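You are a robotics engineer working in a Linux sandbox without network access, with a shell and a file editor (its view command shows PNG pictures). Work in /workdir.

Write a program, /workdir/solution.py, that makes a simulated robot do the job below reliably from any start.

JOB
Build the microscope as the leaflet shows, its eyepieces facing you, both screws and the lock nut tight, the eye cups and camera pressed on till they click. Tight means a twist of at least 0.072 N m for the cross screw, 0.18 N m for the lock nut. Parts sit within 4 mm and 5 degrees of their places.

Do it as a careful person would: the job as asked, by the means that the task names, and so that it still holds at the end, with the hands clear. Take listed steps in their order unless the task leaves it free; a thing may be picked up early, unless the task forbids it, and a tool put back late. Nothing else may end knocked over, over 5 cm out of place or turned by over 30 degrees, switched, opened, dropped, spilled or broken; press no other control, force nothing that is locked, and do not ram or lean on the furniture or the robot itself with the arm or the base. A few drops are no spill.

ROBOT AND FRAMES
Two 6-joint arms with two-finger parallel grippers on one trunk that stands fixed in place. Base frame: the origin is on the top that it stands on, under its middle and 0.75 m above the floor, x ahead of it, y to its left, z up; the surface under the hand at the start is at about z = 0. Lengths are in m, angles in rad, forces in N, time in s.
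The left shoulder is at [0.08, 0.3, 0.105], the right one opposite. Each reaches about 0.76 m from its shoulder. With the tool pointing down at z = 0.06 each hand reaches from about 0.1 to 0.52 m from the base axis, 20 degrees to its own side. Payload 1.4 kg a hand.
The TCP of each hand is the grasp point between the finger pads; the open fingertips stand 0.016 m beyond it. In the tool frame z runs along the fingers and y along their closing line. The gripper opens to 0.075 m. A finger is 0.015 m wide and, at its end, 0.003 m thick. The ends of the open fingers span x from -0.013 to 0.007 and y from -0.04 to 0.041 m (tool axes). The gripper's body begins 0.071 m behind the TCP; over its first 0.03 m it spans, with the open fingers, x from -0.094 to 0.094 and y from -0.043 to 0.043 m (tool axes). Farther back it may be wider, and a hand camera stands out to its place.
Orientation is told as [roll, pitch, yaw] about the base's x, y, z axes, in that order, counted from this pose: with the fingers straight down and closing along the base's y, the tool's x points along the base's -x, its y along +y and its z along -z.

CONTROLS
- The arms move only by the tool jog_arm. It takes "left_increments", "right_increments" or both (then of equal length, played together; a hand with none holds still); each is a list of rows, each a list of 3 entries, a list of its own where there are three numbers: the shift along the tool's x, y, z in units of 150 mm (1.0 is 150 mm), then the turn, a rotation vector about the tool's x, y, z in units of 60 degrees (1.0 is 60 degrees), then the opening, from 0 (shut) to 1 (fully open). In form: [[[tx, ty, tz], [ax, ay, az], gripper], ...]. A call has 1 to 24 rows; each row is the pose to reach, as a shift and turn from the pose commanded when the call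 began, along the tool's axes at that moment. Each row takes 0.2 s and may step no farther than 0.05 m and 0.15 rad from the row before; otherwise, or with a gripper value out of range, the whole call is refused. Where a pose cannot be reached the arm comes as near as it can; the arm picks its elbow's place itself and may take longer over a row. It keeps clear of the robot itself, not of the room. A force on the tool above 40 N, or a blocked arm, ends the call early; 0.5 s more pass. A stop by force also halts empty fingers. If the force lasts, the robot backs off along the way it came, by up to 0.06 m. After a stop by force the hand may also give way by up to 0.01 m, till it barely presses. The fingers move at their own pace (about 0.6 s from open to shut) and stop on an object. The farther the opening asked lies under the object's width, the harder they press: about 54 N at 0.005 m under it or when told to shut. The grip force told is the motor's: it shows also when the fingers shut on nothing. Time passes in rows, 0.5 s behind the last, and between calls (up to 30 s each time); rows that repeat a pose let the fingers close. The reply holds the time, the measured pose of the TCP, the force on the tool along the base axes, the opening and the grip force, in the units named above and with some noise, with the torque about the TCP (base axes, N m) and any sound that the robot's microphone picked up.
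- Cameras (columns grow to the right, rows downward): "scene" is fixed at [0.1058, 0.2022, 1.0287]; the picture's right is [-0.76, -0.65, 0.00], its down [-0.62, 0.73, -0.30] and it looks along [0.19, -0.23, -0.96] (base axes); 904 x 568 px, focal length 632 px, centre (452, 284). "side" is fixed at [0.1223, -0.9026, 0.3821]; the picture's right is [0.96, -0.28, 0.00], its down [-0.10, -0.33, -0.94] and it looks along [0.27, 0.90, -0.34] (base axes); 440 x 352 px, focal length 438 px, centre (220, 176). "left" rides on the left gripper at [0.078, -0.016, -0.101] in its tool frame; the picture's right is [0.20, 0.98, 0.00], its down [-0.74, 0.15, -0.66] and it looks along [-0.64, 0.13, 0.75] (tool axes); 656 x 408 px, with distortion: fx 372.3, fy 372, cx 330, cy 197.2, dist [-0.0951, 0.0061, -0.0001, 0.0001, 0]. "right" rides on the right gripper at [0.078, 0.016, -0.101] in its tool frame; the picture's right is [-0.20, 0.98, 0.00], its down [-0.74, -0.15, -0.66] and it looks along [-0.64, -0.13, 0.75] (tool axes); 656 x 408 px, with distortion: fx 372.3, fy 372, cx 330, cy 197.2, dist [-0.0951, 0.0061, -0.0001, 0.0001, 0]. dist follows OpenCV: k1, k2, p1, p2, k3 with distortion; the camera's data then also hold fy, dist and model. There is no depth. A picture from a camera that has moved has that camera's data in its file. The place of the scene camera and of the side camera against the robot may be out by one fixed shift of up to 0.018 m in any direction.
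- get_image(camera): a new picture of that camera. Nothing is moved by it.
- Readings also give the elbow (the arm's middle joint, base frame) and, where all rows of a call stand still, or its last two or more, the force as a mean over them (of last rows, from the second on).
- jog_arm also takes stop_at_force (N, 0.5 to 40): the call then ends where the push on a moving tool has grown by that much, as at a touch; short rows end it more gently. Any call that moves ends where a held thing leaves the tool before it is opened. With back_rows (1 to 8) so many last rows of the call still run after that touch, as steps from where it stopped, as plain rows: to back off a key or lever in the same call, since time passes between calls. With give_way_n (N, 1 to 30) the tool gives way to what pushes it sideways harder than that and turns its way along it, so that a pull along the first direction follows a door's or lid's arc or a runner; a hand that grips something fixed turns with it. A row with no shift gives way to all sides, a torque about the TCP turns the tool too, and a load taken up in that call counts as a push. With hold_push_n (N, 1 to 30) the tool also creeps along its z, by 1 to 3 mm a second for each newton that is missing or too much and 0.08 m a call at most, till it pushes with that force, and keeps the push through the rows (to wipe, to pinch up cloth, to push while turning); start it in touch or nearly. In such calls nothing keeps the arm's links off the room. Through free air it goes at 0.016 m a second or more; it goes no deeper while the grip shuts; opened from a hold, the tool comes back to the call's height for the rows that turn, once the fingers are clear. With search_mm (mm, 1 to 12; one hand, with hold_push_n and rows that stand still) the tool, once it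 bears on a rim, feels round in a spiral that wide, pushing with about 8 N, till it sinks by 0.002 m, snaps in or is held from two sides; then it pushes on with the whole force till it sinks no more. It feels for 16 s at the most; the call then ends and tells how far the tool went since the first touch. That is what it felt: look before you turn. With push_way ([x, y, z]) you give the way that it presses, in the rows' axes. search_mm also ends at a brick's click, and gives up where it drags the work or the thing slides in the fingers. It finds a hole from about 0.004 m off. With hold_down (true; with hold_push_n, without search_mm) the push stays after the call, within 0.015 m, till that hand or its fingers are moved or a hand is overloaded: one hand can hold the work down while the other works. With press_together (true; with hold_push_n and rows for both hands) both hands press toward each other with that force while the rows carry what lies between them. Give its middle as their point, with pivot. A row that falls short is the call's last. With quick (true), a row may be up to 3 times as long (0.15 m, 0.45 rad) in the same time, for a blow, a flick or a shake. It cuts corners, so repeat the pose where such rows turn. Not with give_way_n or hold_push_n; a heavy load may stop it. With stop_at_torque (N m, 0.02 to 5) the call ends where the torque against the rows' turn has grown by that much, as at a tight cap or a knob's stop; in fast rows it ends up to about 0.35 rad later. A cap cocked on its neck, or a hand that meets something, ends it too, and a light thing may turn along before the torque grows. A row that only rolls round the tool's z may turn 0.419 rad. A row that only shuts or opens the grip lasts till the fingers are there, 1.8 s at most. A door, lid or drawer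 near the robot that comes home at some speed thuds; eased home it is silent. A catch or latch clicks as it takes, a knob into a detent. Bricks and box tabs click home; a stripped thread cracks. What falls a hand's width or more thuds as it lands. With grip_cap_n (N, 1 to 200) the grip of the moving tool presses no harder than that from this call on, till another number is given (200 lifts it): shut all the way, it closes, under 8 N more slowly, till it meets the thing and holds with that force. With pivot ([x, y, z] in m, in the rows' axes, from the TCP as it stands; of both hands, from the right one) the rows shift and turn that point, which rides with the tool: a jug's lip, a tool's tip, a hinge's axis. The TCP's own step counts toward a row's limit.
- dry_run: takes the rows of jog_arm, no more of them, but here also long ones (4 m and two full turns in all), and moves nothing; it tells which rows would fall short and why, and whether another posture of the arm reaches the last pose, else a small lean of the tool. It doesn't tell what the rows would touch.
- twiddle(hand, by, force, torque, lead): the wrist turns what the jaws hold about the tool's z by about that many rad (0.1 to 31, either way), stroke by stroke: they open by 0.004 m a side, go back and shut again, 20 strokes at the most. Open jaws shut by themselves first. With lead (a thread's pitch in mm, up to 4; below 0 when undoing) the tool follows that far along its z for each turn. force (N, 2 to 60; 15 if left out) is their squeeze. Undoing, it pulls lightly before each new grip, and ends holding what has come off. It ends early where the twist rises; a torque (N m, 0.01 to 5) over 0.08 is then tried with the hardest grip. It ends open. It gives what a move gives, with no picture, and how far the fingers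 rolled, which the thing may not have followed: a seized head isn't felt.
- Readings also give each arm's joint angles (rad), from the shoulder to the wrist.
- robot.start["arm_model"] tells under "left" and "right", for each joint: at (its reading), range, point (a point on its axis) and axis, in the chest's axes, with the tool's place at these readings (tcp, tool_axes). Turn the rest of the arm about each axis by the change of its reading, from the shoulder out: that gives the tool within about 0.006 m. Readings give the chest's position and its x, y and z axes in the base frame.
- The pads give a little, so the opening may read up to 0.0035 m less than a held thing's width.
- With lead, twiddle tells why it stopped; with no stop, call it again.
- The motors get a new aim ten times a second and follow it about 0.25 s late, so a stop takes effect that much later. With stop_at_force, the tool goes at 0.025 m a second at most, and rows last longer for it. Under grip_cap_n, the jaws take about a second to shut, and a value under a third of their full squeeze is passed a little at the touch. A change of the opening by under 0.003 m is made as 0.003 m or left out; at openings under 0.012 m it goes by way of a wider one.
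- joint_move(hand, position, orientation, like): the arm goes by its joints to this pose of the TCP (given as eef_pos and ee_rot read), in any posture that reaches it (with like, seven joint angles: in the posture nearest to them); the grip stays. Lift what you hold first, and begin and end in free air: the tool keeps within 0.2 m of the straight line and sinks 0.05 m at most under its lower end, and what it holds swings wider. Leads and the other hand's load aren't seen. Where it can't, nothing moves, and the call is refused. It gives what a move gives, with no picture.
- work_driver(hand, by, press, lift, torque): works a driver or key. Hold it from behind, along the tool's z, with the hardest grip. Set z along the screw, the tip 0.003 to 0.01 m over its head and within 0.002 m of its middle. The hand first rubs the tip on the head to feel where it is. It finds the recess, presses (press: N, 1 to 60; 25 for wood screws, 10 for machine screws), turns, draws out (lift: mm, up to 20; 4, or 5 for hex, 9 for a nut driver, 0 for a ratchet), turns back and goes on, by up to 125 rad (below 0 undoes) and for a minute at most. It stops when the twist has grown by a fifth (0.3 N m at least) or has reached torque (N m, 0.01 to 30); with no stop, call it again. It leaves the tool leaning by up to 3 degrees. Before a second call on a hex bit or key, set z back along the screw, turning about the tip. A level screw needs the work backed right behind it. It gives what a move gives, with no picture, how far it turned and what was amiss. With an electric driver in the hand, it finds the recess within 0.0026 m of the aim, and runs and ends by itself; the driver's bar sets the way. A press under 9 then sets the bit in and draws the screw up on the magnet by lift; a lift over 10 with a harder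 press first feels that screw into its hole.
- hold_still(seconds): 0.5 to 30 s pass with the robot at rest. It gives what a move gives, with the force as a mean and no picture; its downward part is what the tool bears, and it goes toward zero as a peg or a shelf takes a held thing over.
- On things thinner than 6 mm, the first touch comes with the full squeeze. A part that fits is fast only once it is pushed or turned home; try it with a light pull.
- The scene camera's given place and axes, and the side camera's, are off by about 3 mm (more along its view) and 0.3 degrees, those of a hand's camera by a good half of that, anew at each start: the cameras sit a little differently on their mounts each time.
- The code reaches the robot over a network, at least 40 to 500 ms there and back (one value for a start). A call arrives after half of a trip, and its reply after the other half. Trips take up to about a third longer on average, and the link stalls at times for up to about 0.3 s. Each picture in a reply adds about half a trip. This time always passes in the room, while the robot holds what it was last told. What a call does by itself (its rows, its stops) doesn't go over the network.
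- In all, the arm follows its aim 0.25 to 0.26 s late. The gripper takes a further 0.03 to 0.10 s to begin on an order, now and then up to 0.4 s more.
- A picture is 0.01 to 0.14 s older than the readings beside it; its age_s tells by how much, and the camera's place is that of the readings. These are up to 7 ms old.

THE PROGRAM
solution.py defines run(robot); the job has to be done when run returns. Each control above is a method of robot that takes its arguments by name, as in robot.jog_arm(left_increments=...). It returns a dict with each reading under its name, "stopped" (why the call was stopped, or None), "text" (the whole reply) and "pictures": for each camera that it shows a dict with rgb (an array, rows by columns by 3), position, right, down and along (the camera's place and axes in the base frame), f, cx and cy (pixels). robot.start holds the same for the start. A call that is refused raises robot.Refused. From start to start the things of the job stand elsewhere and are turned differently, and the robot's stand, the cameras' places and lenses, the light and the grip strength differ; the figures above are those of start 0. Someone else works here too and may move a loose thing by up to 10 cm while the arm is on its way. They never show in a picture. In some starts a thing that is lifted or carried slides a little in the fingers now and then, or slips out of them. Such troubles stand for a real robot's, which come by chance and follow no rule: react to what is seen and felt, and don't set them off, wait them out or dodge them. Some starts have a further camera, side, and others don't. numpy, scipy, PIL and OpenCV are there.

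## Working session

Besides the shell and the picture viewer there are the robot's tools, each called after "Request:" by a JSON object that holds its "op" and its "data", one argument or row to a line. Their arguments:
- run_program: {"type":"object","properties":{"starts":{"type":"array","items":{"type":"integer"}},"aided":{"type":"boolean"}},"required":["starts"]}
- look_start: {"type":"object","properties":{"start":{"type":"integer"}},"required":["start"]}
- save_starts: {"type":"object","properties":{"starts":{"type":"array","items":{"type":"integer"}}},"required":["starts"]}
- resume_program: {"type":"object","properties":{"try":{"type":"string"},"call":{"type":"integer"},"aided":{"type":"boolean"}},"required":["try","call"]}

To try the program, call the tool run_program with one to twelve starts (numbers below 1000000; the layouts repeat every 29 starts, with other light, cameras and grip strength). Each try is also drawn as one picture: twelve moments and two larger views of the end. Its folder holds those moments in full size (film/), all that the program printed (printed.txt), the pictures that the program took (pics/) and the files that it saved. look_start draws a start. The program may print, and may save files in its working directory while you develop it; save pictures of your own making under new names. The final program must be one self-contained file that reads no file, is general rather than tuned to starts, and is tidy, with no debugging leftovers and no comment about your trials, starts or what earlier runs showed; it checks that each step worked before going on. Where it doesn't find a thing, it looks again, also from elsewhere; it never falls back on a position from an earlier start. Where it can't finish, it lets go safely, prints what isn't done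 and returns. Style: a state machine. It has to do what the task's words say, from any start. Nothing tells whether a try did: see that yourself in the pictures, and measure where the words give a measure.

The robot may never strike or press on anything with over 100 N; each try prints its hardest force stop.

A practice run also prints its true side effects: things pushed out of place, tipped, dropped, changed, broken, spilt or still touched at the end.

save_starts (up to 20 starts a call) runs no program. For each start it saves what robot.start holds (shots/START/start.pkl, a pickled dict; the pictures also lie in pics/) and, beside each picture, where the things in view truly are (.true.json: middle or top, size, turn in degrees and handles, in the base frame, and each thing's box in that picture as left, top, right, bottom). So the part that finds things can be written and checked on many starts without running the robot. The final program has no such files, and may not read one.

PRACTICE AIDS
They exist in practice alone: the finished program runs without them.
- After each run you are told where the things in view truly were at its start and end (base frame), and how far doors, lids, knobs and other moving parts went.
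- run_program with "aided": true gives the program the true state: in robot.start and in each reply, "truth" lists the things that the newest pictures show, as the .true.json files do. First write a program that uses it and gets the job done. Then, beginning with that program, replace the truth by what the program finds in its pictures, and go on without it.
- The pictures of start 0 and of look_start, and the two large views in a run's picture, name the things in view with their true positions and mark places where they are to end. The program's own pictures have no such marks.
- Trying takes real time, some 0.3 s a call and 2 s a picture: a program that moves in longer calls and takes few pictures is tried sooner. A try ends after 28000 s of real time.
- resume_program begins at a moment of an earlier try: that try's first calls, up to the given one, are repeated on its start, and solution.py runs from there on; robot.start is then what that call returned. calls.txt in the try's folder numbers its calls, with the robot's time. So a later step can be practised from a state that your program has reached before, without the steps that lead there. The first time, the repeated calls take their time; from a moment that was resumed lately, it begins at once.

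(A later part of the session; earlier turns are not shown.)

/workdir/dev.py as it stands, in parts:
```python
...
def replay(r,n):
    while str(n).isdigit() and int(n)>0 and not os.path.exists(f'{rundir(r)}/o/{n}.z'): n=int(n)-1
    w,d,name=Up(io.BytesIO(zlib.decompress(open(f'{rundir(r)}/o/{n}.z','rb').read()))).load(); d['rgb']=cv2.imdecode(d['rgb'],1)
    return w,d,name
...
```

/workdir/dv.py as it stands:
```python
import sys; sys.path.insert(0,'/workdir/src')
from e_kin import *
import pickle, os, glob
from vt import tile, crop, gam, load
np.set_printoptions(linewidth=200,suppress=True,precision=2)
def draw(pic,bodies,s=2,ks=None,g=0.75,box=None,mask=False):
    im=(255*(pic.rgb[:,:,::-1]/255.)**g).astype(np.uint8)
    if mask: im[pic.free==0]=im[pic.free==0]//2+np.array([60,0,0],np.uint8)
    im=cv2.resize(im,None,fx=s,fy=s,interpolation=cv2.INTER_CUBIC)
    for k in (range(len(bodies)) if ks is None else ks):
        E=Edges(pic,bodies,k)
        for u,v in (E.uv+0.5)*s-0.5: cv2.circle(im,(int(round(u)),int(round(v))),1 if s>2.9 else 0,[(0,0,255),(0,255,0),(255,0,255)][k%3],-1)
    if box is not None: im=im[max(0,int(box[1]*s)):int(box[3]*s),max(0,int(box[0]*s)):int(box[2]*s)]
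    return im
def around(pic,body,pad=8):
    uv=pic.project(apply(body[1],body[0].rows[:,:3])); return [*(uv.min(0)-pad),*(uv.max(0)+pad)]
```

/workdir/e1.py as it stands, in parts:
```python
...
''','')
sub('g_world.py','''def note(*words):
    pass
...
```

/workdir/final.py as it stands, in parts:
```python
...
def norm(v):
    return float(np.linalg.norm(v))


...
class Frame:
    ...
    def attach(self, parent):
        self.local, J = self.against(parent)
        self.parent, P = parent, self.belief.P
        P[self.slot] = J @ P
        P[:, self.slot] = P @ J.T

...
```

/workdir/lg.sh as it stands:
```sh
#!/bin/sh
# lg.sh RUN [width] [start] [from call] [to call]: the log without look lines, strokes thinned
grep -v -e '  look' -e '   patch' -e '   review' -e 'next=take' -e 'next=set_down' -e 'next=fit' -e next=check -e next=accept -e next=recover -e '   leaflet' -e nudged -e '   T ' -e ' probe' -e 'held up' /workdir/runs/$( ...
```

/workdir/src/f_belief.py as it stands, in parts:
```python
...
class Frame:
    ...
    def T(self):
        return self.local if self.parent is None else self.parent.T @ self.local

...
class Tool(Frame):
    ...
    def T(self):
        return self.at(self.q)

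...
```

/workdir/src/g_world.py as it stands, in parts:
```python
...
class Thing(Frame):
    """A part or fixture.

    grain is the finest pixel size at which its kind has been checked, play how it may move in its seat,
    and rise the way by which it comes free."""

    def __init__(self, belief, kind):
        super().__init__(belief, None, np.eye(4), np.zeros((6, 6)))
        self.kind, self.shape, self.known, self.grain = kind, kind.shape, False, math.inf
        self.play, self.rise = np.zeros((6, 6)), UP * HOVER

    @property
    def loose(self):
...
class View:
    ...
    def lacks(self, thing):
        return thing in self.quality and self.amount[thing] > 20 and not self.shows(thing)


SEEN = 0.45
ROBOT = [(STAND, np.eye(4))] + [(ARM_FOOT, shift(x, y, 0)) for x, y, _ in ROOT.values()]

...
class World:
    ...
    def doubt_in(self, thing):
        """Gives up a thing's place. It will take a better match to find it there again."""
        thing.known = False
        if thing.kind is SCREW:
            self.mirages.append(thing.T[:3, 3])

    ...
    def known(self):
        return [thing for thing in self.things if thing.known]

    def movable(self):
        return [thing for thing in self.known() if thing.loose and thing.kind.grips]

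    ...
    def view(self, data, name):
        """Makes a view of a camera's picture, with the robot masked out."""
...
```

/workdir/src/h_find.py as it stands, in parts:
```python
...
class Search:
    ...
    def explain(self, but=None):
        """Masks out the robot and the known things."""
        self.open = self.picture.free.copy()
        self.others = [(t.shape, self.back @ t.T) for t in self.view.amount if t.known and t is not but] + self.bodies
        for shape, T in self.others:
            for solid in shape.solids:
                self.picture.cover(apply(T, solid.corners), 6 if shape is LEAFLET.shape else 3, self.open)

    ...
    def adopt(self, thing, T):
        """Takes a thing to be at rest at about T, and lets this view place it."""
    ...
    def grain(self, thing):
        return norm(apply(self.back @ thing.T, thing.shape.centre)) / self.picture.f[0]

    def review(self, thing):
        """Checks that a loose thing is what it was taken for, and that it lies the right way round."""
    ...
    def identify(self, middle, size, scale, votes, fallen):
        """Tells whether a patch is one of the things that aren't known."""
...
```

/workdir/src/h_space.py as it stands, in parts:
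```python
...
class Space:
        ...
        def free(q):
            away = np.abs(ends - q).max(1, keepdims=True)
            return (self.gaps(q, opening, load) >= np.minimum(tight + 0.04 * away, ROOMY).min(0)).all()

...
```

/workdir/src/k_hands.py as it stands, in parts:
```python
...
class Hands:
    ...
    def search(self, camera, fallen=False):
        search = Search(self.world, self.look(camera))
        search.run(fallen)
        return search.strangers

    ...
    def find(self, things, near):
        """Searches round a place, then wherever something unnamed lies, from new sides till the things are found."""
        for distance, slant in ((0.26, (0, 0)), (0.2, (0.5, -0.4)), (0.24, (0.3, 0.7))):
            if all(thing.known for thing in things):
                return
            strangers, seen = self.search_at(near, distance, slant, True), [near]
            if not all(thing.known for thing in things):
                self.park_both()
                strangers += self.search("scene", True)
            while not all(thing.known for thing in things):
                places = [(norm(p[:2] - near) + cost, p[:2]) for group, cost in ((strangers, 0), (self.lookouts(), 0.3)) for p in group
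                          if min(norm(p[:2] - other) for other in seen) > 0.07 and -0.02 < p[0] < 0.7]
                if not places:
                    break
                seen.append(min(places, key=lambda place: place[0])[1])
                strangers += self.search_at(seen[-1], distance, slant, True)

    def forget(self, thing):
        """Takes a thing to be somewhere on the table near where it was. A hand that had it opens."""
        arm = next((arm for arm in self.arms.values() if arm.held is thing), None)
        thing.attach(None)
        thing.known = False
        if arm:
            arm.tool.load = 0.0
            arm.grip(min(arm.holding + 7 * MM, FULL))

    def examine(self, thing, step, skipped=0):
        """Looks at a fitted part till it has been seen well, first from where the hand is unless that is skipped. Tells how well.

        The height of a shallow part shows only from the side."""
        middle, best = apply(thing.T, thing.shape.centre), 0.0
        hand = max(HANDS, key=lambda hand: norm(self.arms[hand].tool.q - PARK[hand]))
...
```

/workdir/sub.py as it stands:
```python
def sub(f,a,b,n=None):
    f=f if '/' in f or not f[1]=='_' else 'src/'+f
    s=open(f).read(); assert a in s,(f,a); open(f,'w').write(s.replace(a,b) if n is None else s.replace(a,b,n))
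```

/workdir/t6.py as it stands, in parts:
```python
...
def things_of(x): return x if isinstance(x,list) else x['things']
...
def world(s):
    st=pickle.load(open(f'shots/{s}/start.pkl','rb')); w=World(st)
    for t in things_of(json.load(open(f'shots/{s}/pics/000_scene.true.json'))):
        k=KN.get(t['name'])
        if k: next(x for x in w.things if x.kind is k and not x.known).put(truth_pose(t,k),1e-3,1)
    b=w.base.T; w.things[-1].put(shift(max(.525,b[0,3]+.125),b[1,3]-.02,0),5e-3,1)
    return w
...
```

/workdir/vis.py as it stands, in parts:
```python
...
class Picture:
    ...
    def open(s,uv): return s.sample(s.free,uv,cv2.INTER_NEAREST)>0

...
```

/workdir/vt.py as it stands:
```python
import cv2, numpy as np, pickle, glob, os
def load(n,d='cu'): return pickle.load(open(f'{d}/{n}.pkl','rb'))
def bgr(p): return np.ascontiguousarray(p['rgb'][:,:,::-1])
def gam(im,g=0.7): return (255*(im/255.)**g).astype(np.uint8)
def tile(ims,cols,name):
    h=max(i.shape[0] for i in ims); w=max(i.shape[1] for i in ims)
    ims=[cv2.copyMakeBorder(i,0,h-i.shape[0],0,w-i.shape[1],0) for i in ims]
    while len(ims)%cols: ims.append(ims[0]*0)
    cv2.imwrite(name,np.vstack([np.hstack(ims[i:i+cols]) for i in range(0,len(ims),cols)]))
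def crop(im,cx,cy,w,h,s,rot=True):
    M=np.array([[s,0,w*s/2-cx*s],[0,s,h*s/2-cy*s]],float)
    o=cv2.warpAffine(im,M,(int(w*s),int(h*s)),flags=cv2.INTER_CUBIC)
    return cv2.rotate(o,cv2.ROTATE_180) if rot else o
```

```bash
cd /workdir; awk '$1>=857 && $1<=875' runs/057_start3/log.txt | grep -v "==" | cut -c1-170; python3 ov.py 57_3 859 861 863 -s 1
```

```text
857   look arm:302/0.64 head:218/0.73 barre:214/0.88 cup:78/0.82 colum:30/0.57 eyepi:8/0.99 lamp:6/0.68
857 result 0.6376 301.7 [0.1 0.1 0.1|0.4 -0.0 0.4] [0.4 0.5 0.4|0.3 0.3 0.5]
857 swing 116 116
857 errand lock nut lock nut True r c0.6 l27 w32 h-60 z19 r c1.7 l27 w32 h-14 z19 b1.3 [0.449 -0.408]
859   look head:256/0.65 barre:148/0.90 tube:125/0.72 nut:76/0.12 camer:31/0.33
861   look nut:75/0.09 block:64/0.43
861 TROUBLE the lock nut is not in its place
863   look base:88/0.92 cup:130/0.85 block:130/0.89 camer:50/0.74 tube:14/0.35
863    patch [323 121] 30.85 0.6834 lock nut 1.35
863 swing 116 116
863 errand lock nut lock nut True r c0.6 l27 w32 h-60 z19 r c1.7 l27 w32 h-14 z19 b1.3 [0.449 -0.408]
865   look head:254/0.68 barre:136/0.91 tube:124/0.73 nut:86/0.07 camer:43/0.21
867   look nut:74/0.13 block:70/0.45 tube:15/0.81
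867 TROUBLE the lock nut is not in its place
869   look base:92/0.90 cup:129/0.84 block:121/0.88 camer:48/0.75 tube:19/0.35
872   look base:138/0.97 arm:142/0.91 head:141/0.90 lamp:76/0.96 barre:77/0.93 block:58/0.88 cup:44/0.94 colum:38/0.96 cup:30/0.93 tube:29/0.99 eyepi:28/0.49 eyepi:24/0.9
875   look camer:149/0.97 cup:48/0.83 base:12/0.96 block:16/0.72
875    patch [352 313] 30.34 0.7666 lock nut 1.43
875 swing 116 116
875 errand lock nut lock nut True r c0.6 l27 w32 h-60 z19 r c1.7 l27 w32 h-14 z19 b1.3 [0.449 -0.408]
859 head:256/0.65 barre:148/0.90 tube:125/0.72 nut:76/0.12 camer:31/0.33
861 nut:75/0.09 block:64/0.43
863 base:88/0.92 cup:130/0.85 block:130/0.89 camer:50/0.74 tube:14/0.35
```

View /workdir/v/a.png

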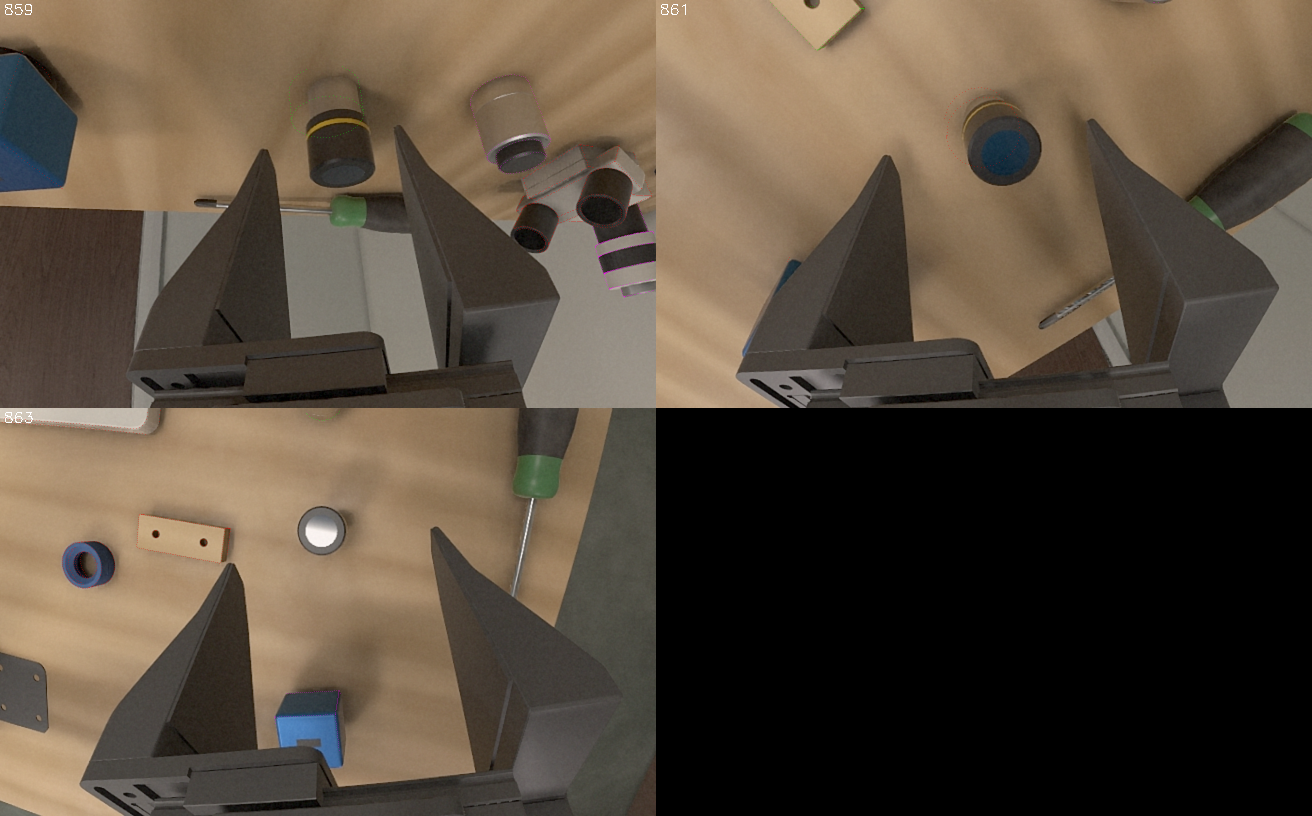

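```bash
cd /workdir; cat src/h_find.py
```

```text
from g_world import *
# ---------------------------------------------------------------------------------------------
# Finding things in a picture: patches that aren't table are compared with each kind's looks.

# For each colour, the least and most brightness and paleness of a top, then of a wall.
# Both are reckoned against the table: paleness 0 is its hue, 1 is grey, and more is bluish.
LOOKS = {WHITE: (-0.4, 9, 0.5, 1.6, -1.0, 9, -0.2, 1.6), BLACK: (-9, -0.25, 0.0, 1.75, -9, -0.45, -0.5, 1.75),
         GREY: (-0.8, 0.25, 0.4, 1.7, -9, 0.0, -0.3, 1.7), STEEL: (-0.8, 9, 0.35, 1.7, -1.1, 9, -0.4, 1.7),
         BLUE: (-9, 9, 1.75, 99, -9, 9, 1.3, 99), LENS: (-9, 9, 1.0, 99, -9, 9, 0.5, 99),
         RED: (-9, 9, -99, 99, -9, 9, -99, 99), YELLOW: (-0.6, 9, -99, 0.5, -9, 9, -99, 0.5),
         PAPER: (-1.5, 9, 0.3, 9, -1.5, 9, 0.3, 9), PINE: (-0.5, 9, -0.9, 0.35, -1.2, 9, -0.9, 0.35)}
AROUND = 2 * WOOD


class Search:
    """What a view shows besides the known things."""

    def __init__(self, world, view):
        self.world, self.view, self.picture = world, view, view.picture
        self.back = inv(view.camera.T)
        self.bodies = [(shape, self.back @ T) for shape, T in ROBOT]
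        self.explain()
        self.maps, self.strangers = self.classify(), []

    def explain(self, but=None):
        """Masks out the robot and the known things."""
        self.open = self.picture.free.copy()
        self.others = [(t.shape, self.back @ t.T) for t in self.view.amount if t.known and t is not but] + self.bodies
        for shape, T in self.others:
            for solid in shape.solids:
                self.picture.cover(apply(T, solid.corners), 6 if shape is LEAFLET.shape else 3, self.open)

    def on_table(self, uv, z=0.0):
        T = inv(self.back)
        rays = self.picture.rays(uv) @ T[:3, :3].T
        return T[:3, 3] + rays * ((z - T[2, 3]) / np.minimum(rays[:, 2:], -1e-3))

    def classify(self):
        """For each colour and side, a map of how much each pixel speaks for it; None with no table in view."""
        g = np.log(self.picture.image + 10)
        light, red, yellow = g.mean(-1), g[..., 0] - g[..., 1], g[..., 1] - g[..., 2]
        uv = np.argwhere(self.open[::4, ::4])[:, ::-1] * 4
        x, y, _ = self.on_table(uv).T
        u, v = uv[(x > -0.03) & (x < 0.6) & (y > -0.7) & (y < 0.6)].T
        warm = (red[v, u] > 0.08) & (red[v, u] < 0.42) & (yellow[v, u] > 0.22) & (yellow[v, u] < 0.55)
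        if warm.sum() < 300:
            return None
        u, v = u[warm], v[warm]
        red, yellow = red - np.median(red[v, u]), yellow - np.median(yellow[v, u])
        pale = -(0.18 * red + 0.25 * yellow) / 0.095
        hue = (np.abs(pale) < 0.35) & (red < 0.15)
        share = (hue & (light > np.median(light[v, u]) - 0.7)).astype(np.float32)
        light = light - (cv2.blur(light * share, (101, 101)) + 0.02 * np.median(light[v, u])) / (cv2.blur(share, (101, 101)) + 0.02)
        self.wood, self.light = hue & (light > -0.6), light
        uv = np.argwhere(cv2.erode((self.wood & self.open)[::2, ::2], np.ones((3, 3), np.uint8)))[:, ::-1] * 2
        x, y, _ = self.on_table(uv).T
        uv = np.vstack([uv[(x > -0.08) & (x < 0.72) & (np.abs(y) < 0.86)], np.c_[u, v][:3]])
        self.top = cv2.fillConvexPoly(np.zeros_like(self.open), cv2.convexHull(uv.astype(np.int32)), 1)
        maps = np.zeros((2 * len(ALBEDO), *light.shape), np.float32)
        maps[AROUND] = np.where(self.wood, 1, -1)
        for colour, limits in LOOKS.items():
            for side, (dark, bright, least, most) in enumerate((limits[:4], limits[4:])):
                fits = (light > dark) & (light < bright) & (pale > least) & (pale < most) & ((red > 0.2) == (colour == RED))
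                maps[2 * colour + side] = np.where(fits, np.where(self.wood, 0.3, 1), -1)
        return maps

    def pattern(self, shape, T, count):
        """Points over a body as the camera sees it and on the table round it, with the map for each."""
        uv = self.picture.project(apply(self.back @ T, shape.rows[:, :3]))
        low, high = np.clip([uv.min(0), uv.max(0)], -60, np.array(self.open.shape[::-1]) + 60)
        step = max(math.sqrt(np.prod(high - low) / count), 1.0)
        rim = math.ceil(2.0 / step) + 1
        us, vs = (np.arange(a - (rim + 1) * step, b + (rim + 2) * step, step) for a, b in zip(low, high))
        uv = grid(us, vs, 0)[:, :2]
        rays = self.picture.rays(uv)
        depth, what = cast([(shape, self.back @ T)], rays)
        inside = (what[:, 0] == 0).reshape(len(vs), len(us)).astype(np.uint8)
        near, far = (cv2.dilate(inside, np.ones((2 * k + 1,) * 2, np.uint8)).ravel() > 0 for k in (rim - 1, rim))
        around, inside = self.on_table(uv[far & ~near]), inside.ravel() > 0
        around = around[around[:, 0] < 0.67]
        points = np.vstack([apply(inv(self.back), rays[inside] * depth[inside, None]), around])
        return points, np.r_[2 * what[inside, 3] + (what[inside, 2] > 0), np.full(len(around), AROUND)].astype(int)

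    def likeness(self, shape, T, shifts=np.zeros((1, 3)), count=900):
        """How well the colours in and round a body agree with the picture, under each shift."""
        points, labels = self.pattern(shape, T, count)
        uv = self.picture.project(apply(self.back, points + shifts[:, None]))
        u, v = np.moveaxis(np.clip(np.round(uv).astype(int), 0, np.array(self.open.shape[::-1]) - 1), -1, 0)
        votes, least = self.maps[labels, v, u] * self.open[v, u], 0.3 if shape is LEAFLET.shape else 0.75
        inner, outer = (votes[:, part].sum(1) / np.maximum(self.open[v, u][:, part].sum(1), least * part.sum() + 1)
                        for part in (labels != AROUND, labels == AROUND))
        return 0.6 * inner + 0.4 * outer

    def guess(self, kind, middle, reach, rests, yaws):
        """The pose near a point at which the colours agree best, and how well."""
        steps = np.linspace(-reach, reach, 11)
        shifts, best = grid(steps, steps, 0.0), (-1.0, None)
        for rest in rests:
            lying = rest[2, 2] < 0.9
            for yaw in yaws or np.arange(0, 360 // (1 if lying else kind.folds or 360), 15):
                T = rz(yaw * DEG) @ rest
                T = shift(*(middle - apply(T, kind.shape.centre))[:2], 0) @ T
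                scores = self.likeness(kind.shape, T, shifts, 150)
                best = max(best, (scores.max(), pose(shifts[scores.argmax()]) @ T), key=lambda b: b[0])
        return best

    def patches(self):
        """The middle, width and mean votes of each patch that is neither table nor known, the largest first."""
        strange = cv2.morphologyEx((self.open & ~self.wood).astype(np.uint8), cv2.MORPH_CLOSE, np.ones((3, 3), np.uint8))
        found = []
        for neck in (1, 5, 11):
            mask = cv2.morphologyEx(strange & self.top, cv2.MORPH_OPEN, cv2.getStructuringElement(cv2.MORPH_ELLIPSE, (neck, neck)))
            count, labels, stats, middles = cv2.connectedComponentsWithStats(mask)
            for k in sorted(range(1, count), key=lambda k: -stats[k, 4]):
                x, y, w, h, area = stats[k]
                place = self.on_table(middles[k][None])[0]
                scale = apply(self.back, place)[2] / self.picture.f[0]
                own = labels[y:y + h, x:x + w] == k
                if (area > 5 * neck ** 2 and 0 < scale < 3 * MM and self.world.may_hold(place)
                        and self.open[y:y + h, x:x + w][own].mean() > 0.7):
                    found.append((middles[k], math.sqrt(area), scale, (self.maps[:, y:y + h, x:x + w][:, own] > 0).mean(1)))
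        return found

    def confirm(self, kind, T, metres, degrees):
        """Fits a guess to the edges. Gives its worth and pose."""
        if not (kind.folds or T[2, 2] < 0.9):
            degrees = 0.1
        A = adjoint(inv(T) @ self.view.camera.T)
        prior = on_table(T, metres, degrees) + A @ self.view.camera.doubt() @ A.T
        fit = Fit(self.picture, [(kind.shape, self.back @ T)] + self.others, prior)
        if fit.amount < 5 or fit.solve().quality < SEEN:
            return 0.0, T
        T = inv(self.back) @ fit.T
        return fit.quality + self.likeness(kind.shape, T)[0], T

    def best_turn(self, kind, T, worth):
        """The best of a pose and of those turned from it that may be taken for it."""
        middle = apply(T, kind.shape.centre)
        turns = [(180,), (-20, 20, 70, 90, 110)][kind.folds == 2] if kind.folds or T[2, 2] < 0.9 else ()
        return max([(worth, T)] + [self.confirm(kind, about(middle, rz(a * DEG)) @ T, 2 * MM, 6) for a in turns], key=lambda f: f[0])

    def adopt(self, thing, T):
        """Takes a thing to be at rest at about T, and lets this view place it."""
        rest = min(thing.kind.rests, key=lambda rest: norm(rest[2] - T[2]))
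        level = turn_onto(T[:3, :3] @ rest[2, :3], UP) @ pose(R=T[:3, :3])
        middle = apply(T, thing.shape.centre)
        eye = self.view.camera.T[:3, 3]
        height = apply(rest, thing.shape.centre)[2]
        middle = eye + (middle - eye) * (height - eye[2]) / (middle[2] - eye[2])
        thing.put(pose(middle) @ level @ pose(-thing.shape.centre), 0.03, 20)
        camera = self.view.camera
        error = twist(inv(inv(camera.T) @ thing.T) @ self.back @ T)
        thing.measure(camera, error, loosely(thing.shape, 0.004 * norm(middle - eye), 2))
        self.world.observe(self.view, thing)
        thing.grain = self.grain(thing)
        self.explain()

    def grain(self, thing):
        return norm(apply(self.back @ thing.T, thing.shape.centre)) / self.picture.f[0]

    def review(self, thing):
        """Checks that a loose thing is what it was taken for, and that it lies the right way round."""
        self.explain(thing)
        uv = self.picture.project(apply(self.back @ thing.T, thing.kind.skin))
        if (self.picture.sample(self.open, uv, cv2.INTER_NEAREST) > 0).mean() > 0.7:
            worth = self.view.quality[thing] + self.likeness(thing.shape, thing.T)[0]
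            best, T = self.best_turn(thing.kind, thing.T, worth + 0.05)
            note("   review", thing.kind.name, worth, best)
            if best < (1.2 if thing.kind is SCREW else 1.1):
                self.world.doubt_in(thing)
            elif best > worth + 0.05:
                self.adopt(thing, T)
            thing.grain = min(thing.grain, self.grain(thing))
        self.explain()

    def run(self, fallen=False):
        """Looks for the things that aren't known. With fallen, also for such as lie on their sides."""
        if self.maps is None:
            return
        for thing in list(self.view.quality):
            if thing.loose and (self.view.lacks(thing) and self.grain(thing) < 2 * thing.grain or self.grain(thing) < 0.7 * thing.grain):
                self.review(thing)
        for thing in self.world.things[-2:]:
            if not thing.known:
                guesses = [self.guess(LEAFLET, (0.6, y, 0), 0.06, LEAFLET.rests, (-8, 0, 8)) for y in np.arange(-0.6, 0.7, 0.12)]
                score, T = max(guesses, key=lambda g: g[0])
                worth, T = self.confirm(LEAFLET, T, 8 * MM, 3) if score > 0.5 else (0, T)
                note("   leaflet", score, worth, T[:2, 3], yaw_of(T) / DEG)
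                if worth < 1.2:
                    break
                self.adopt(thing, T)
        tried, patches = [], self.patches()
        while patches:
            middle, width, scale, votes = patches.pop(0)
            if all(norm(np.r_[middle, 2 * width] - other) > 0.25 * width for other in tried):
                tried.append(np.r_[middle, 2 * width])
                if self.identify(middle, width * scale, scale, votes, fallen):
                    patches = self.patches()
        self.strangers = [self.on_table(middle[None])[0] for middle, width, scale, _ in self.patches() if 5 * MM < width * scale < 0.1]
        self.chart()

    def identify(self, middle, size, scale, votes, fallen):
        """Tells whether a patch is one of the things that aren't known."""
        wanted, guesses = {t.kind: t for t in self.world.things[:-2] if not t.known}, []
        for kind in wanted:
            if (kind.sizes[0] < size < kind.sizes[1] and kind.shape.radius > 10 * scale
                    and votes[kind.colours].max() > 0.25):
                rests = kind.rests if fallen else kind.rests[:1]
                place = self.on_table(middle[None], apply(rests[0], kind.shape.centre)[2] if kind is not COLUMN else 0.03)[0]
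                reach = 0.4 * kind.shape.radius + 2 * MM
                guesses.append((*self.guess(kind, place, reach, rests, None), kind, reach))
        if BLOCK in wanted and size < 8 * MM and scale < 1.5 * MM and votes[2 * BLACK] > 0.25:
            x, y, _ = self.on_table(middle[None], BLOCK.shape.high[2])[0]
            poses = [shift(x, y, 0) @ rz(a * DEG) @ mm(18, 0, 0) for a in range(0, 360, 6)]
            T = min(poses, key=lambda T: self.picture.sample(self.picture.image, self.picture.project(apply(self.back @ T, [(0.018, 0, 0.011)]))).sum())
            guesses.append((1.0, T, BLOCK, 4 * MM))
        found = [(*self.confirm(kind, T, reach / 8 + MM, 6), kind)
                 for score, T, kind, reach in sorted(guesses, key=lambda g: -g[0])[:3] if score > 0.35]
        worth, T, kind = max(found, key=lambda f: f[0], default=(0, None, None))
        found and note("   patch", middle.round(), size * 1000, scale * 1000, *["%s %.2f" % (f[2].name, f[0]) for f in found])
        if worth > 1.0:
            worth, T = self.best_turn(kind, T, worth)
        sure = worth > 1.3 and (worth > 1.55 or not self.world.was_misled(kind, T))
        if sure:
            self.adopt(wanted[kind], T)
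        return sure

    def chart(self):
        table = self.world.table
        seen = apply(self.back, table.points)
        uv = self.picture.project(seen)
        near = (seen[:, 2] > 0.05) & (np.hypot(seen[:, 0], seen[:, 1]) < 1.3 * seen[:, 2])
        light = cv2.GaussianBlur(self.light, (0, 0), 1.3)
        edges = np.hypot(cv2.Sobel(light, -1, 1, 0), cv2.Sobel(light, -1, 0, 1)) > 0.3
        marred = cv2.dilate(cv2.erode(self.open, np.ones((5, 5), np.uint8)) & (edges | ~self.wood), np.ones((5, 5), np.uint8))
        masks = (self.open & self.wood, self.open & ~self.wood, marred)
        table.mark(*(near & (self.picture.sample(mask, uv, cv2.INTER_NEAREST) > 0) for mask in masks), self.world.known())
```

```bash
cd /workdir; grep -nE "(lock nut|eyepiece) [0-9]" runs/057_start3/log.txt | awk -F: '{print $2}' | awk '$1<860' | cut -c1-150; python3 - <<'E'
from dev import *
w,d,n=replay('57_3',861)
for t in w.things:
    if t.kind in(NUT,EYEPIECE): print(t.kind.name,t.known,np.round(t.T[:3,3],3),t.grain)
import json
for f in sorted(os.listdir('shots/3/pics')):
    if f.endswith('true.json'):
        for t in things_of(json.load(open('shots/3/pics/'+f))):
            if 'nut' in t['name'] or 'eyep' in t['name']: print(f,t['name'],t['centre'])
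E
```

```text
0    patch [671 327] 30.75 1.969 eyepiece 1.40 camera tube 1.26 stage clip 0.00
0    patch [373 391] 29.35 1.944 camera tube 1.84 stage clip 0.90 eyepiece 1.09
0    patch [569 364] 26.8 1.954 eyepiece 1.88 wooden block 0.00 stage clip 0.00
0    patch [127 241] 27.9 0.9144 lock nut 0.00
0    patch [41 271] 21.47 0.9976 wooden block 0.00 lock nut 0.84
5    review eyepiece 1.296 1.346
8    review eyepiece 1.612 1.662
8    review eyepiece 1.247 1.297
10    patch [23 369] 16.85 0.738 screw 0.00 lock nut 0.96
14    patch [111 40] 31.2 1.368 lock nut 1.20 wooden block 0.00
20    patch [449 314] 12.03 1.01 screw 0.89 lock nut 0.00 wooden block 0.00
24    patch [188 101] 32.59 0.8096 lock nut 0.97
34    patch [316 124] 30.98 0.6855 lock nut 1.31
276   nudged lock nut 0.3597 0.628 [-2.7 -1.6 0.0|-0.0 0.0 0.0]
lock nut True [ 0.24 -0.62 -0.  ] 0.0006760465589142756
eyepiece True [ 0.48 -0.26 -0.  ] 0.0008498282631147477
eyepiece True [ 0.54 -0.05  0.  ] 0.0007625323737286413
000_left.true.json eyepiece [0.484, -0.263, 0.022]
000_left.true.json eyepiece [0.244, -0.621, 0.022]
000_right.true.json eyepiece [0.484, -0.263, 0.022]
000_right.true.json eyepiece [0.244, -0.621, 0.022]
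000_scene.true.json eyepiece [0.484, -0.263, 0.022]
000_scene.true.json eyepiece [0.244, -0.621, 0.022]
000_side.true.json eyepiece [0.484, -0.263, 0.022]
000_side.true.json eyepiece [0.244, -0.621, 0.022]
```

```bash
cd /workdir; python3 - <<'E'
from sub import sub
sub('g_world.py','''    grain is the finest pixel size at which its kind has been checked, play how it may move in its seat,
    and rise the way by which it comes free."""''','''    grain is the finest pixel size at which its kind has been checked and worth the best match found then.
    play is how it may move in its seat, and rise the way by which it comes free."""''')
sub('g_world.py','''        self.kind, self.shape, self.known, self.grain = kind, kind.shape, False, math.inf
''','''        self.kind, self.shape, self.known, self.grain, self.worth = kind, kind.shape, False, math.inf, 0.0
''')
sub('g_world.py','''        thing.known = False
        if thing.kind is SCREW:
            self.mirages.append(thing.T[:3, 3])

    def was_misled(self, kind, T):
        return kind is SCREW and any(norm(place - T[:3, 3]) < 0.02 for place in self.mirages)
''','''        thing.known = False
        self.mirages.append((thing.kind, thing.T[:3, 3]))

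    def worth_needed(self, kind, T):
        count = sum(other is kind and norm(place - T[:3, 3]) < 0.02 for other, place in self.mirages)
        return min(LIKELY + count * (0.25 if kind is SCREW else 0.08), SURE)

    def doubtful(self):
        return [thing for thing in self.movable() if thing.worth < SURE]
''')
sub('g_world.py','''SEEN = 0.45
''','''SEEN, LIKELY, SURE = 0.45, 1.3, 1.55
''')
sub('h_find.py','''    def adopt(self, thing, T):
        """Takes''','''    def adopt(self, thing, T, worth):
        """Takes''')
sub('h_find.py','''        thing.grain = self.grain(thing)
        self.explain()
''','''        thing.grain, thing.worth = self.grain(thing), worth
        self.explain()
''')
sub('h_find.py','''            if best < (1.2 if thing.kind is SCREW else 1.1):
                self.world.doubt_in(thing)
            elif best > worth + 0.05:
                self.adopt(thing, T)
            thing.grain = min(thing.grain, self.grain(thing))
        self.explain()
''','''            if best < SURE and self.has_rival(uv.mean(0), best) or best < (1.2 if thing.kind is SCREW else 1.1):
                self.world.doubt_in(thing)
            elif best > worth + 0.05:
                self.adopt(thing, T, best)
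            thing.grain, thing.worth = min(thing.grain, self.grain(thing)), max(thing.worth, worth)
        self.explain()

    def has_rival(self, middle, worth):
        """Whether the patch at a place in the picture is taken for one of the missing things, which matches it better."""
        patches = [patch for patch in self.patches() if norm(patch[0] - middle) < 0.7 * patch[1]]
        return any(self.identify(*patch, False, worth + 0.15) for patch in patches[:1])
''')
sub('h_find.py','''            if thing.loose and (self.view.lacks(thing) and self.grain(thing) < 2 * thing.grain or self.grain(thing) < 0.7 * thing.grain):
                self.review(thing)''','''            unsure = self.view.lacks(thing) or fallen and thing.worth < SURE
            if thing.loose and self.grain(thing) < (2 if unsure else 0.7) * thing.grain:
                self.review(thing)''')
sub('h_find.py','''                self.adopt(thing, T)
        tried''','''                self.adopt(thing, T, worth)
        tried''')
sub('h_find.py','''                if self.identify(middle, width * scale, scale, votes, fallen):''','''                if self.identify(middle, width, scale, votes, fallen):''')
sub('h_find.py','''    def identify(self, middle, size, scale, votes, fallen):
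        """Tells whether a patch is one of the things that aren't known."""
        wanted, guesses = {t.kind: t for t in self.world.things[:-2] if not t.known}, []
''','''    def identify(self, middle, width, scale, votes, fallen, least=0.0):
        """Tells whether a patch is one of the things that aren't known."""
        wanted, size, guesses = {t.kind: t for t in self.world.things[:-2] if not t.known}, width * scale, []
''')
sub('h_find.py','''        sure = worth > 1.3 and (worth > 1.55 or not self.world.was_misled(kind, T))
        if sure:
            self.adopt(wanted[kind], T)
        return sure''','''        taken = worth > 1.0 and worth > max(self.world.worth_needed(kind, T), least)
        if taken:
            self.adopt(wanted[kind], T, worth)
        return taken''')
sub('k_hands.py','''                strangers += self.search("scene", True)
            while''','''                strangers += self.search("scene", True) + [thing.T[:3, 3] for thing in self.world.doubtful()]
            while''')
sub('k_hands.py','''        thing.attach(None)
        thing.known = False
        if arm:''','''        thing.attach(None)
        self.world.doubt_in(thing)
        if arm:''')
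E
./lg.sh 57 170 2 1340 1500 | head -60
```

```text
1340 result 0.6484 34.35 [-0.2 0.0 -0.0|-0.0 -0.0 0.8] [0.0 0.0 0.0|0.1 0.1 1.3]
1340 straighten right clip [-0.2 0.0 -0.0|-0.0 -0.0 0.8] False
1340 == left eye cup next=plan t=2633 cpu=192
1341 result None None [-0.1 -0.4 1.3|0.1 -0.1 -0.0] [0.1 0.1 0.1|0.3 0.3 0.1]
1344 result 0.7111 189.3 [-0.1 -0.4 1.3|0.1 -0.1 0.0] [0.1 0.1 0.1|0.3 0.3 0.1]
1344 == left eye cup next=press t=2641 cpu=193
1344 pressing r c0.6 l33 w34 h45 z17 0.3538
1353 pressed 5 [0.2 0.4 1.2|0.0 -0.0 -0.0] [0.0138 0.0139 0.0136] [-0.252 -2.35 -0.194] [-6.2 3.1 8.5]
1354    ! heard: snap
1355 pressed 9 [0.2 0.4 1.2|-0.0 -0.0 -0.0] [2.02 6.21 1.88] [1.54 4.89 1.43] [-15.5 3 16.2]
1357 result 0.3009 160.2 [0.2 0.4 1.2|-0.0 -0.0 -0.0] [0.7 0.7 0.7|0.2 0.3 0.1]
1359 result 0.6988 174.6 [-0.1 0.2 0.5|0.0 0.0 -0.0] [0.5 0.3 0.3|0.2 0.2 0.1]
1359 == left eye cup next=straighten t=2662 cpu=194
1360   sought stage clip None 0 [0.0 0.0 0.0|0.0 0.0 0.0]
1360 result None None [-0.2 0.0 -0.0|-0.0 -0.0 1.1] [0.0 0.0 0.0|0.1 0.1 3.0]
1361   sought stage clip None 0 [0.0 0.0 0.0|0.0 0.0 0.0]
1361 result None None [-0.2 0.0 -0.0|-0.0 -0.0 1.1] [0.0 0.0 0.0|0.1 0.1 3.0]
1364 result 0.7147 34.28 [-0.2 0.0 -0.0|-0.0 -0.0 1.6] [0.0 0.0 0.0|0.1 0.1 1.0]
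1364 straighten right clip [-0.2 0.0 -0.0|-0.0 -0.0 1.6] False
1364 == left eye cup next=plan t=2674 cpu=196
1364 == left eye cup next=straighten t=2674 cpu=196
1367 result 0.4745 137.2 [0.0 0.1 -0.1|-0.3 -0.0 -8.8] [0.2 0.2 0.2|0.1 0.2 0.4]
1367 straighten binocular head [0.0 0.1 -0.1|-0.3 -0.0 -8.8] r c0.8 l33 w34 h-10^ z72
1376 grip binocular head 0.0322 [-0.2 0.5 -0.1|-0.0 0.2 -0.1]
1376 TROUBLE the right arm does not reach
1377 == left eye cup next=plan t=2702 cpu=198
1377 == left eye cup next=straighten t=2702 cpu=198
1378   sought stage clip None 0 [0.0 0.0 0.0|0.0 0.0 0.0]
1378 result None 0 [-0.2 0.0 -0.0|-0.0 -0.0 1.6] [0.0 0.0 0.0|0.1 0.1 3.0]
1379   sought stage clip None 0 [0.0 0.0 0.0|0.0 0.0 0.0]
1379 result None 0 [-0.2 0.0 -0.0|-0.0 -0.0 1.6] [0.0 0.0 0.0|0.1 0.1 3.0]
1383 result 0.7155 34.29 [-0.2 0.0 -0.0|-0.0 -0.0 1.1] [0.0 0.0 0.0|0.1 0.1 0.9]
1383 straighten right clip [-0.2 0.0 -0.0|-0.0 -0.0 1.1] False
1383 == left eye cup next=plan t=2718 cpu=200
1383 == left eye cup next=straighten t=2718 cpu=200
1386 result 0.52 135.6 [-0.0 0.4 -0.6|-0.3 -0.0 -8.6] [0.2 0.2 0.2|0.1 0.2 0.4]
1386 straighten binocular head [-0.0 0.4 -0.6|-0.3 -0.0 -8.6] r c0.8 l33 w34 h-10^ z72
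1395 grip binocular head 0.0322 [0.1 -0.4 -0.3|-0.1 0.1 -0.2]
1395 TROUBLE the right arm does not reach
1396 == left eye cup next=plan t=2744 cpu=202
1397 result 0.8366 132.1 [0.1 0.2 0.2|-0.0 -0.0 -0.0] [0.1 0.1 0.1|0.2 0.2 0.1]
1397 == right eye cup next=plan t=2744 cpu=202
1397 == right eye cup next=straighten t=2744 cpu=202
1398 result 0.58 15.85 [0.2 0.2 0.1|-0.1 -0.0 0.3] [0.1 0.1 0.1|0.3 0.2 3.9]
1398 straighten left clip [0.2 0.2 0.1|-0.1 -0.0 0.3] False
1398 == right eye cup next=plan t=2744 cpu=202
1398 == right eye cup next=straighten t=2744 cpu=202
1399 result 0.5881 15.91 [0.2 0.2 0.1|-0.1 -0.0 0.3] [0.1 0.1 0.1|0.3 0.2 4.3]
1399 straighten left clip [0.2 0.2 0.1|-0.1 -0.0 0.3] False
1399 == right eye cup next=plan t=2744 cpu=203
1399 == right eye cup next=straighten t=2744 cpu=203
1400 result 0.6163 16.83 [0.2 0.2 0.1|-0.1 -0.1 0.2] [0.1 0.1 0.1|0.3 0.2 4.8]
1400 straighten left clip [0.2 0.2 0.1|-0.1 -0.1 0.2] False
1400 == right eye cup next=plan t=2744 cpu=204
1400 == right eye cup next=straighten t=2744 cpu=204
1401 result 0.6644 16.83 [0.2 0.2 0.1|-0.1 -0.1 0.2] [0.1 0.1 0.1|0.3 0.2 5.2]
1401 straighten left clip [0.2 0.2 0.1|-0.1 -0.1 0.2] False
1401 == right eye cup next=plan t=2744 cpu=204
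1401 == right eye cup next=straighten t=2744 cpu=204
1402   sought stage clip None 0 [0.0 0.0 0.0|0.0 0.0 0.0]
```

```bash
cd /workdir; ./lg.sh 57 170 2 975 1000; echo; ./lg.sh 57 170 1 1290 1310; echo; ./lg.sh 57 170 1 712 730; echo; ./lg.sh 57 170 1 826 838
```

```text
985 grip binocular head 0.0285 [0.2 -0.4 0.8|-0.1 0.1 0.2]
989   sought binocular head 0.1365 0.3283 [0.0 0.0 0.0|0.0 0.0 0.0]
989 load binocular head 0.1365 [-0.2 0.0 -0.8|0.0 -0.1 -0.0]
989 TROUBLE the binocular head does not go in
992   sought binocular head 0.09847 0.2741 [0.0 0.0 0.0|0.0 0.0 0.0]
992 load binocular head [0.0 0.0 -0.0|0.0 0.0 0.0]
995 put binocular head [-5.8 -0.9 3.9|0.3 1.1 0.4]
999 == binocular head next=plan t=2031 cpu=128
999 errand binocular head binocular head True r c0.5 l45 w56 h90 z31 r c1.5 l45 w56 h-0 z31 b1.1 [0.332 -0.157]

1299 grip camera tube 0.0286 [-0.4 -0.0 1.2|0.1 0.4 0.2]
1303 load camera tube 0.8627 [6.6 0.2 6.9|-1.4 -0.1 0.9]
1303 TROUBLE the camera tube has slid in the fingers
1306   sought camera tube 0.3841 0.5218 [0.0 0.0 0.0|0.0 0.0 0.0]
1306 load camera tube [-0.0 0.0 0.0|0.0 0.0 -0.0]
1307 put camera tube [0.7 1.9 -0.3|-0.1 -0.0 0.2]

712 grip ring lamp 0.0358 [-0.1 -0.0 1.3|-0.1 -0.1 0.3]
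716   sought ring lamp 0.4256 0.5609 [0.0 0.0 0.0|0.0 0.0 0.0]
716 load ring lamp [0.1 -0.0 -1.3|0.0 0.1 -0.0]
718 put ring lamp [0.3 -8.8 2.5|-1.4 -0.1 -0.1]
719 TROUBLE the ring lamp does not come down on the table
721   sought ring lamp 0.4613 0.5384 [0.0 0.0 0.0|0.0 0.0 0.0]
721 load ring lamp [1.0 0.1 0.3|-0.1 -1.2 0.3]
723 put ring lamp [0.0 -6.8 0.9|-0.9 0.2 -0.3]
724 TROUBLE the ring lamp does not come down on the table
726   sought ring lamp 0.5208 0.6545 [0.0 0.0 0.0|0.0 0.0 0.0]
726 load ring lamp [-0.0 0.0 0.1|0.0 -0.3 -0.1]
727 put ring lamp [-1.6 -4.0 1.8|-0.3 0.3 -0.2]

828   sought focus arm 0.09214 0.2292 [0.0 0.0 0.0|0.0 0.0 0.0]
828 load focus arm [0.2 0.0 0.3|0.0 -0.3 -0.0]
830 put focus arm [5.6 0.8 10.3|1.1 -1.0 -1.4]
831 TROUBLE the focus arm does not come down on the table
833   sought focus arm 0.1277 0.2269 [0.0 0.0 0.0|0.0 0.0 0.0]
833 load focus arm [0.0 -0.0 -0.0|0.0 0.0 0.0]
834 put focus arm [-0.0 1.4 8.8|-0.1 0.3 -0.3]
835 TROUBLE the focus arm does not come down on the table
838   sought focus arm 0.1127 0.6651 [3.7 7.5 -14.9|0.5 0.1 -5.0]
838 load focus arm [7.5 0.6 14.7|-0.4 0.7 5.5]
```

```bash
cd /workdir; ./lg.sh 57 170 1 1310 1700 | grep -v -e "sought stage clip" -e "straighten right clip" -e "straighten left clip" -e "None None" -e "next=straighten" -e "next=plan" | grep -v "\-0.0 -0.0 [0-9.-]*\] \[0.[01] 0.[01] 0.[01]|" | tail -60
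```

```text
1335 seen [-0.0 0.3 -6.8|-0.4 -0.2 -0.4] [2 -0.2 1.3]
1337 home [0.2 0.1 0.3|-0.5 -0.5 -0.5] [0.2 -0.7 6.5]
1341 result 0.6697 115.5 [0.1 0.3 0.1|0.5 -0.2 -0.0] [0.3 0.5 0.3|0.6 0.5 0.1]
1341 errand camera camera True r c0.5 l51 w40 h6 z33 r c1.3 l51 w40 h-0 z33 b0.8 [0.352 -0.376]
1352 grip camera 0.0414 [0.5 -0.1 0.7|0.0 -0.3 0.2]
1356 load camera 0.8347 [0.4 0.1 3.2|1.4 2.2 1.4]
1360 hover [0.1 -0.1 10.6|0.1 0.1 0.1] [0.4 0.4 0.4|1.3 0.3 0.7] [3 0.4 3.6]
1362 seen [0.4 1.3 -6.5|0.2 0.8 0.4] [0.7 -0.7 0]
1364 home [0.3 1.4 1.1|0.8 0.3 0.6] [-0.1 -1.5 3.6]
1369 result 0.8516 76.4 [-0.2 -0.3 -0.4|-0.1 0.8 -0.9] [0.4 1.1 0.5|1.2 0.5 1.0]
1374 result 0.7115 62.59 [-0.1 0.2 -0.0|0.2 -0.0 0.4] [0.0 0.0 0.0|0.1 0.1 1.0]
1377 result 0.6744 144.6 [-0.1 0.4 -0.3|-0.2 0.3 1.6] [0.3 0.2 0.3|0.2 0.2 0.4]
1377 straighten binocular head [-0.1 0.4 -0.3|-0.2 0.3 1.6] False
1378 result None 0.9332 [-0.0 -0.3 0.1|0.0 0.1 0.9] [0.0 0.0 0.0|0.1 0.1 2.9]
1379 result None 0.9331 [-0.0 -0.3 0.1|0.0 0.1 0.9] [0.0 0.0 0.0|0.1 0.1 2.9]
1380 result None 0.933 [-0.0 -0.3 0.1|0.0 0.1 0.9] [0.0 0.0 0.0|0.1 0.1 2.9]
1380 TROUBLE the stage clip is not in its place
1381 result None 0.9329 [-0.0 -0.3 0.1|0.0 0.1 0.9] [0.0 0.0 0.0|0.1 0.1 3.5]
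1382 result None 0.9329 [-0.0 -0.3 0.1|0.0 0.1 0.9] [0.0 0.0 0.0|0.1 0.1 3.5]
1383 result None 0.9329 [-0.0 -0.3 0.1|0.0 0.1 0.9] [0.0 0.0 0.0|0.1 0.1 3.5]
1383 TROUBLE the stage clip is not in its place
1384 result None 0.9328 [-0.0 -0.3 0.1|0.0 0.1 0.9] [0.0 0.0 0.0|0.1 0.1 4.1]
1385 result None 0.9328 [-0.0 -0.3 0.1|0.0 0.1 0.9] [0.0 0.0 0.0|0.1 0.1 4.1]
1386 result None 0.9328 [-0.0 -0.3 0.1|0.0 0.1 0.9] [0.0 0.0 0.0|0.1 0.1 4.1]
1386 TROUBLE the stage clip is not in its place
1387 result None 0.9327 [-0.0 -0.3 0.1|0.0 0.1 0.9] [0.0 0.0 0.0|0.1 0.1 4.5]
1388 result None 0.9328 [-0.0 -0.3 0.1|0.0 0.1 0.9] [0.0 0.0 0.0|0.1 0.1 4.5]
1389 result None 0.9327 [-0.0 -0.3 0.1|0.0 0.1 0.9] [0.0 0.0 0.0|0.1 0.1 4.5]
1389 TROUBLE the stage clip is not in its place
1390 result 0.2798 46.15 [0.1 -0.7 -0.1|0.3 0.8 -1.4] [0.2 0.8 0.4|0.8 0.3 0.6]
1392 result 0.5009 107.7 [0.2 0.1 -0.4|-0.2 0.8 -1.7] [0.2 0.3 0.2|0.4 0.3 0.5]
1392 == camera next=press t=2509 cpu=171
1392 pressing r c0.4 l57 w40 h-2 z32 0.1042
1401 pressed 5 [0.2 0.0 -0.2|0.0 0.3 -1.5] [-0.0373 -0.66 -0.00622] [9.47 -3.55 -0.0023] [0.3 -0.5 10.5]
1403 result 0.6098 82.3 [0.3 0.2 1.3|0.1 0.3 -1.4] [0.6 0.7 0.4|0.2 0.2 0.5]
1406 result 0.6665 144.5 [-0.3 0.1 -0.1|-0.2 0.4 1.7] [0.2 0.2 0.2|0.1 0.1 0.4]
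1406 straighten binocular head [-0.3 0.1 -0.1|-0.2 0.4 1.7] False
1407 result 0.4963 49.78 [0.2 0.2 1.2|0.2 0.2 -1.3] [0.5 0.4 0.3|0.2 0.2 0.4]
1407 == camera next=press t=2531 cpu=172
1407 pressing r c0.4 l57 w40 h-2 z32 0.1068
1415 pressed 5 [0.5 0.3 1.0|0.2 0.1 -1.2] [-0.0843 -0.612 -0.00323] [8.56 -2.99 0.0271] [1 -0.6 10.7]
1417 pressed 9 [0.5 0.3 1.0|0.2 0.1 -1.2] [-0.123 -1.4 -0.00707] [12 -0.929 0.0531] [2.1 -0.9 16.1]
1419 result 0.3288 82.09 [0.5 0.3 1.0|0.2 0.1 -1.2] [0.8 0.8 0.7|0.2 0.2 0.4]
1422 result 0.6473 112.1 [0.4 0.1 1.0|0.2 0.1 -1.1] [0.6 0.3 0.5|0.2 0.2 0.4]
1422 == camera next=press t=2553 cpu=174
1422 pressing r c0.4 l57 w40 h-1 z32 0.1097
1430 pressed 5 [0.6 0.1 0.9|0.2 -0.0 -1.0] [-0.0455 -0.344 -0.00124] [8.39 -1.51 0.0492] [0.7 0.3 11.2]
1432 pressed 9 [0.6 0.1 0.9|0.2 -0.0 -1.0] [-0.0401 -0.503 -0.00164] [13.6 -4.38 0.0744] [0.6 -0.1 14.9]
1434 result 0.3731 84.46 [0.6 0.1 0.9|0.2 -0.0 -1.0] [0.8 0.7 0.8|0.2 0.2 0.4]
1437 result 0.6607 112 [0.4 -0.1 1.0|0.2 -0.0 -0.8] [0.6 0.3 0.5|0.2 0.2 0.3]
1437 == camera next=press t=2576 cpu=175
1437 pressing r c0.4 l57 w40 h-1 z32 0.1081
1446 pressed 5 [0.6 -0.1 0.9|0.2 -0.1 -0.7] [-0.0687 -0.515 -0.00128] [9.9 -2.98 0.0515] [0.3 -0.6 10]
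1448 result 0.6613 83.06 [0.5 -0.0 2.0|0.2 -0.2 -0.7] [0.7 0.7 0.5|0.2 0.2 0.3]
1448 == camera next=press t=2591 cpu=175
1451 TROUBLE the stage clip is not in its place
1456 result 0.7206 63.28 [-0.1 0.3 0.0|0.2 0.0 0.3] [0.0 0.0 0.0|0.1 0.1 1.0]
1456 == None next=finish t=2601 cpu=178
1458 == None next=report t=2609 cpu=178
1458 == None next=None t=2609 cpu=178
```

```bash
cd /workdir; awk '$1>=1392 && $1<=1403' runs/057_start1/log.txt | cut -c1-170; ls runs/057_start1/o | grep -E "^(139|140|141)" | tr '\n' ' '; python3 ov.py 57_1 1397 1401 1415 1417 -s 1
```

```text
1392   look base:128/0.67 lamp:209/0.79 head:160/0.70 arm:143/0.68 cup:111/0.70 camer:108/0.50 cup:80/0.70 barre:60/0.68 nut:51/0.67 eyepi:48/0.56 clip:36/0.46 eyepi:31/0
1392 result 0.5009 107.7 [0.2 0.1 -0.4|-0.2 0.8 -1.7] [0.2 0.3 0.2|0.4 0.3 0.5]
1392 == checkpoint camera next=press t=2509 cpu=171
1392 pressing r c0.4 l57 w40 h-2 z32 0.1042
1395   look camer:83/0.64
1397   look camer:90/0.58
1401   look camer:70/0.79 tube:8/0.70
1401 pressed 5 [0.2 0.0 -0.2|0.0 0.3 -1.5] [-0.0373 -0.66 -0.00622] [9.47 -3.55 -0.0023] [0.3 -0.5 10.5]
1402 == checkpoint camera next=check t=2524 cpu=172
1403   look camer:82/0.61
1403 result 0.6098 82.3 [0.3 0.2 1.3|0.1 0.3 -1.4] [0.6 0.7 0.4|0.2 0.2 0.5]
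1403 == checkpoint camera next=straighten t=2524 cpu=172
1390.z 1392.z 1395.z 1397.z 1401.z 1403.z 1406.z 1407.z 1410.z 1412.z 1415.z 1417.z 1419.z 1397 camer:90/0.58
1401 camer:70/0.79 tube:8/0.70
1415 camer:71/0.80
1417 camer:68/0.79 tube:6/0.26
```

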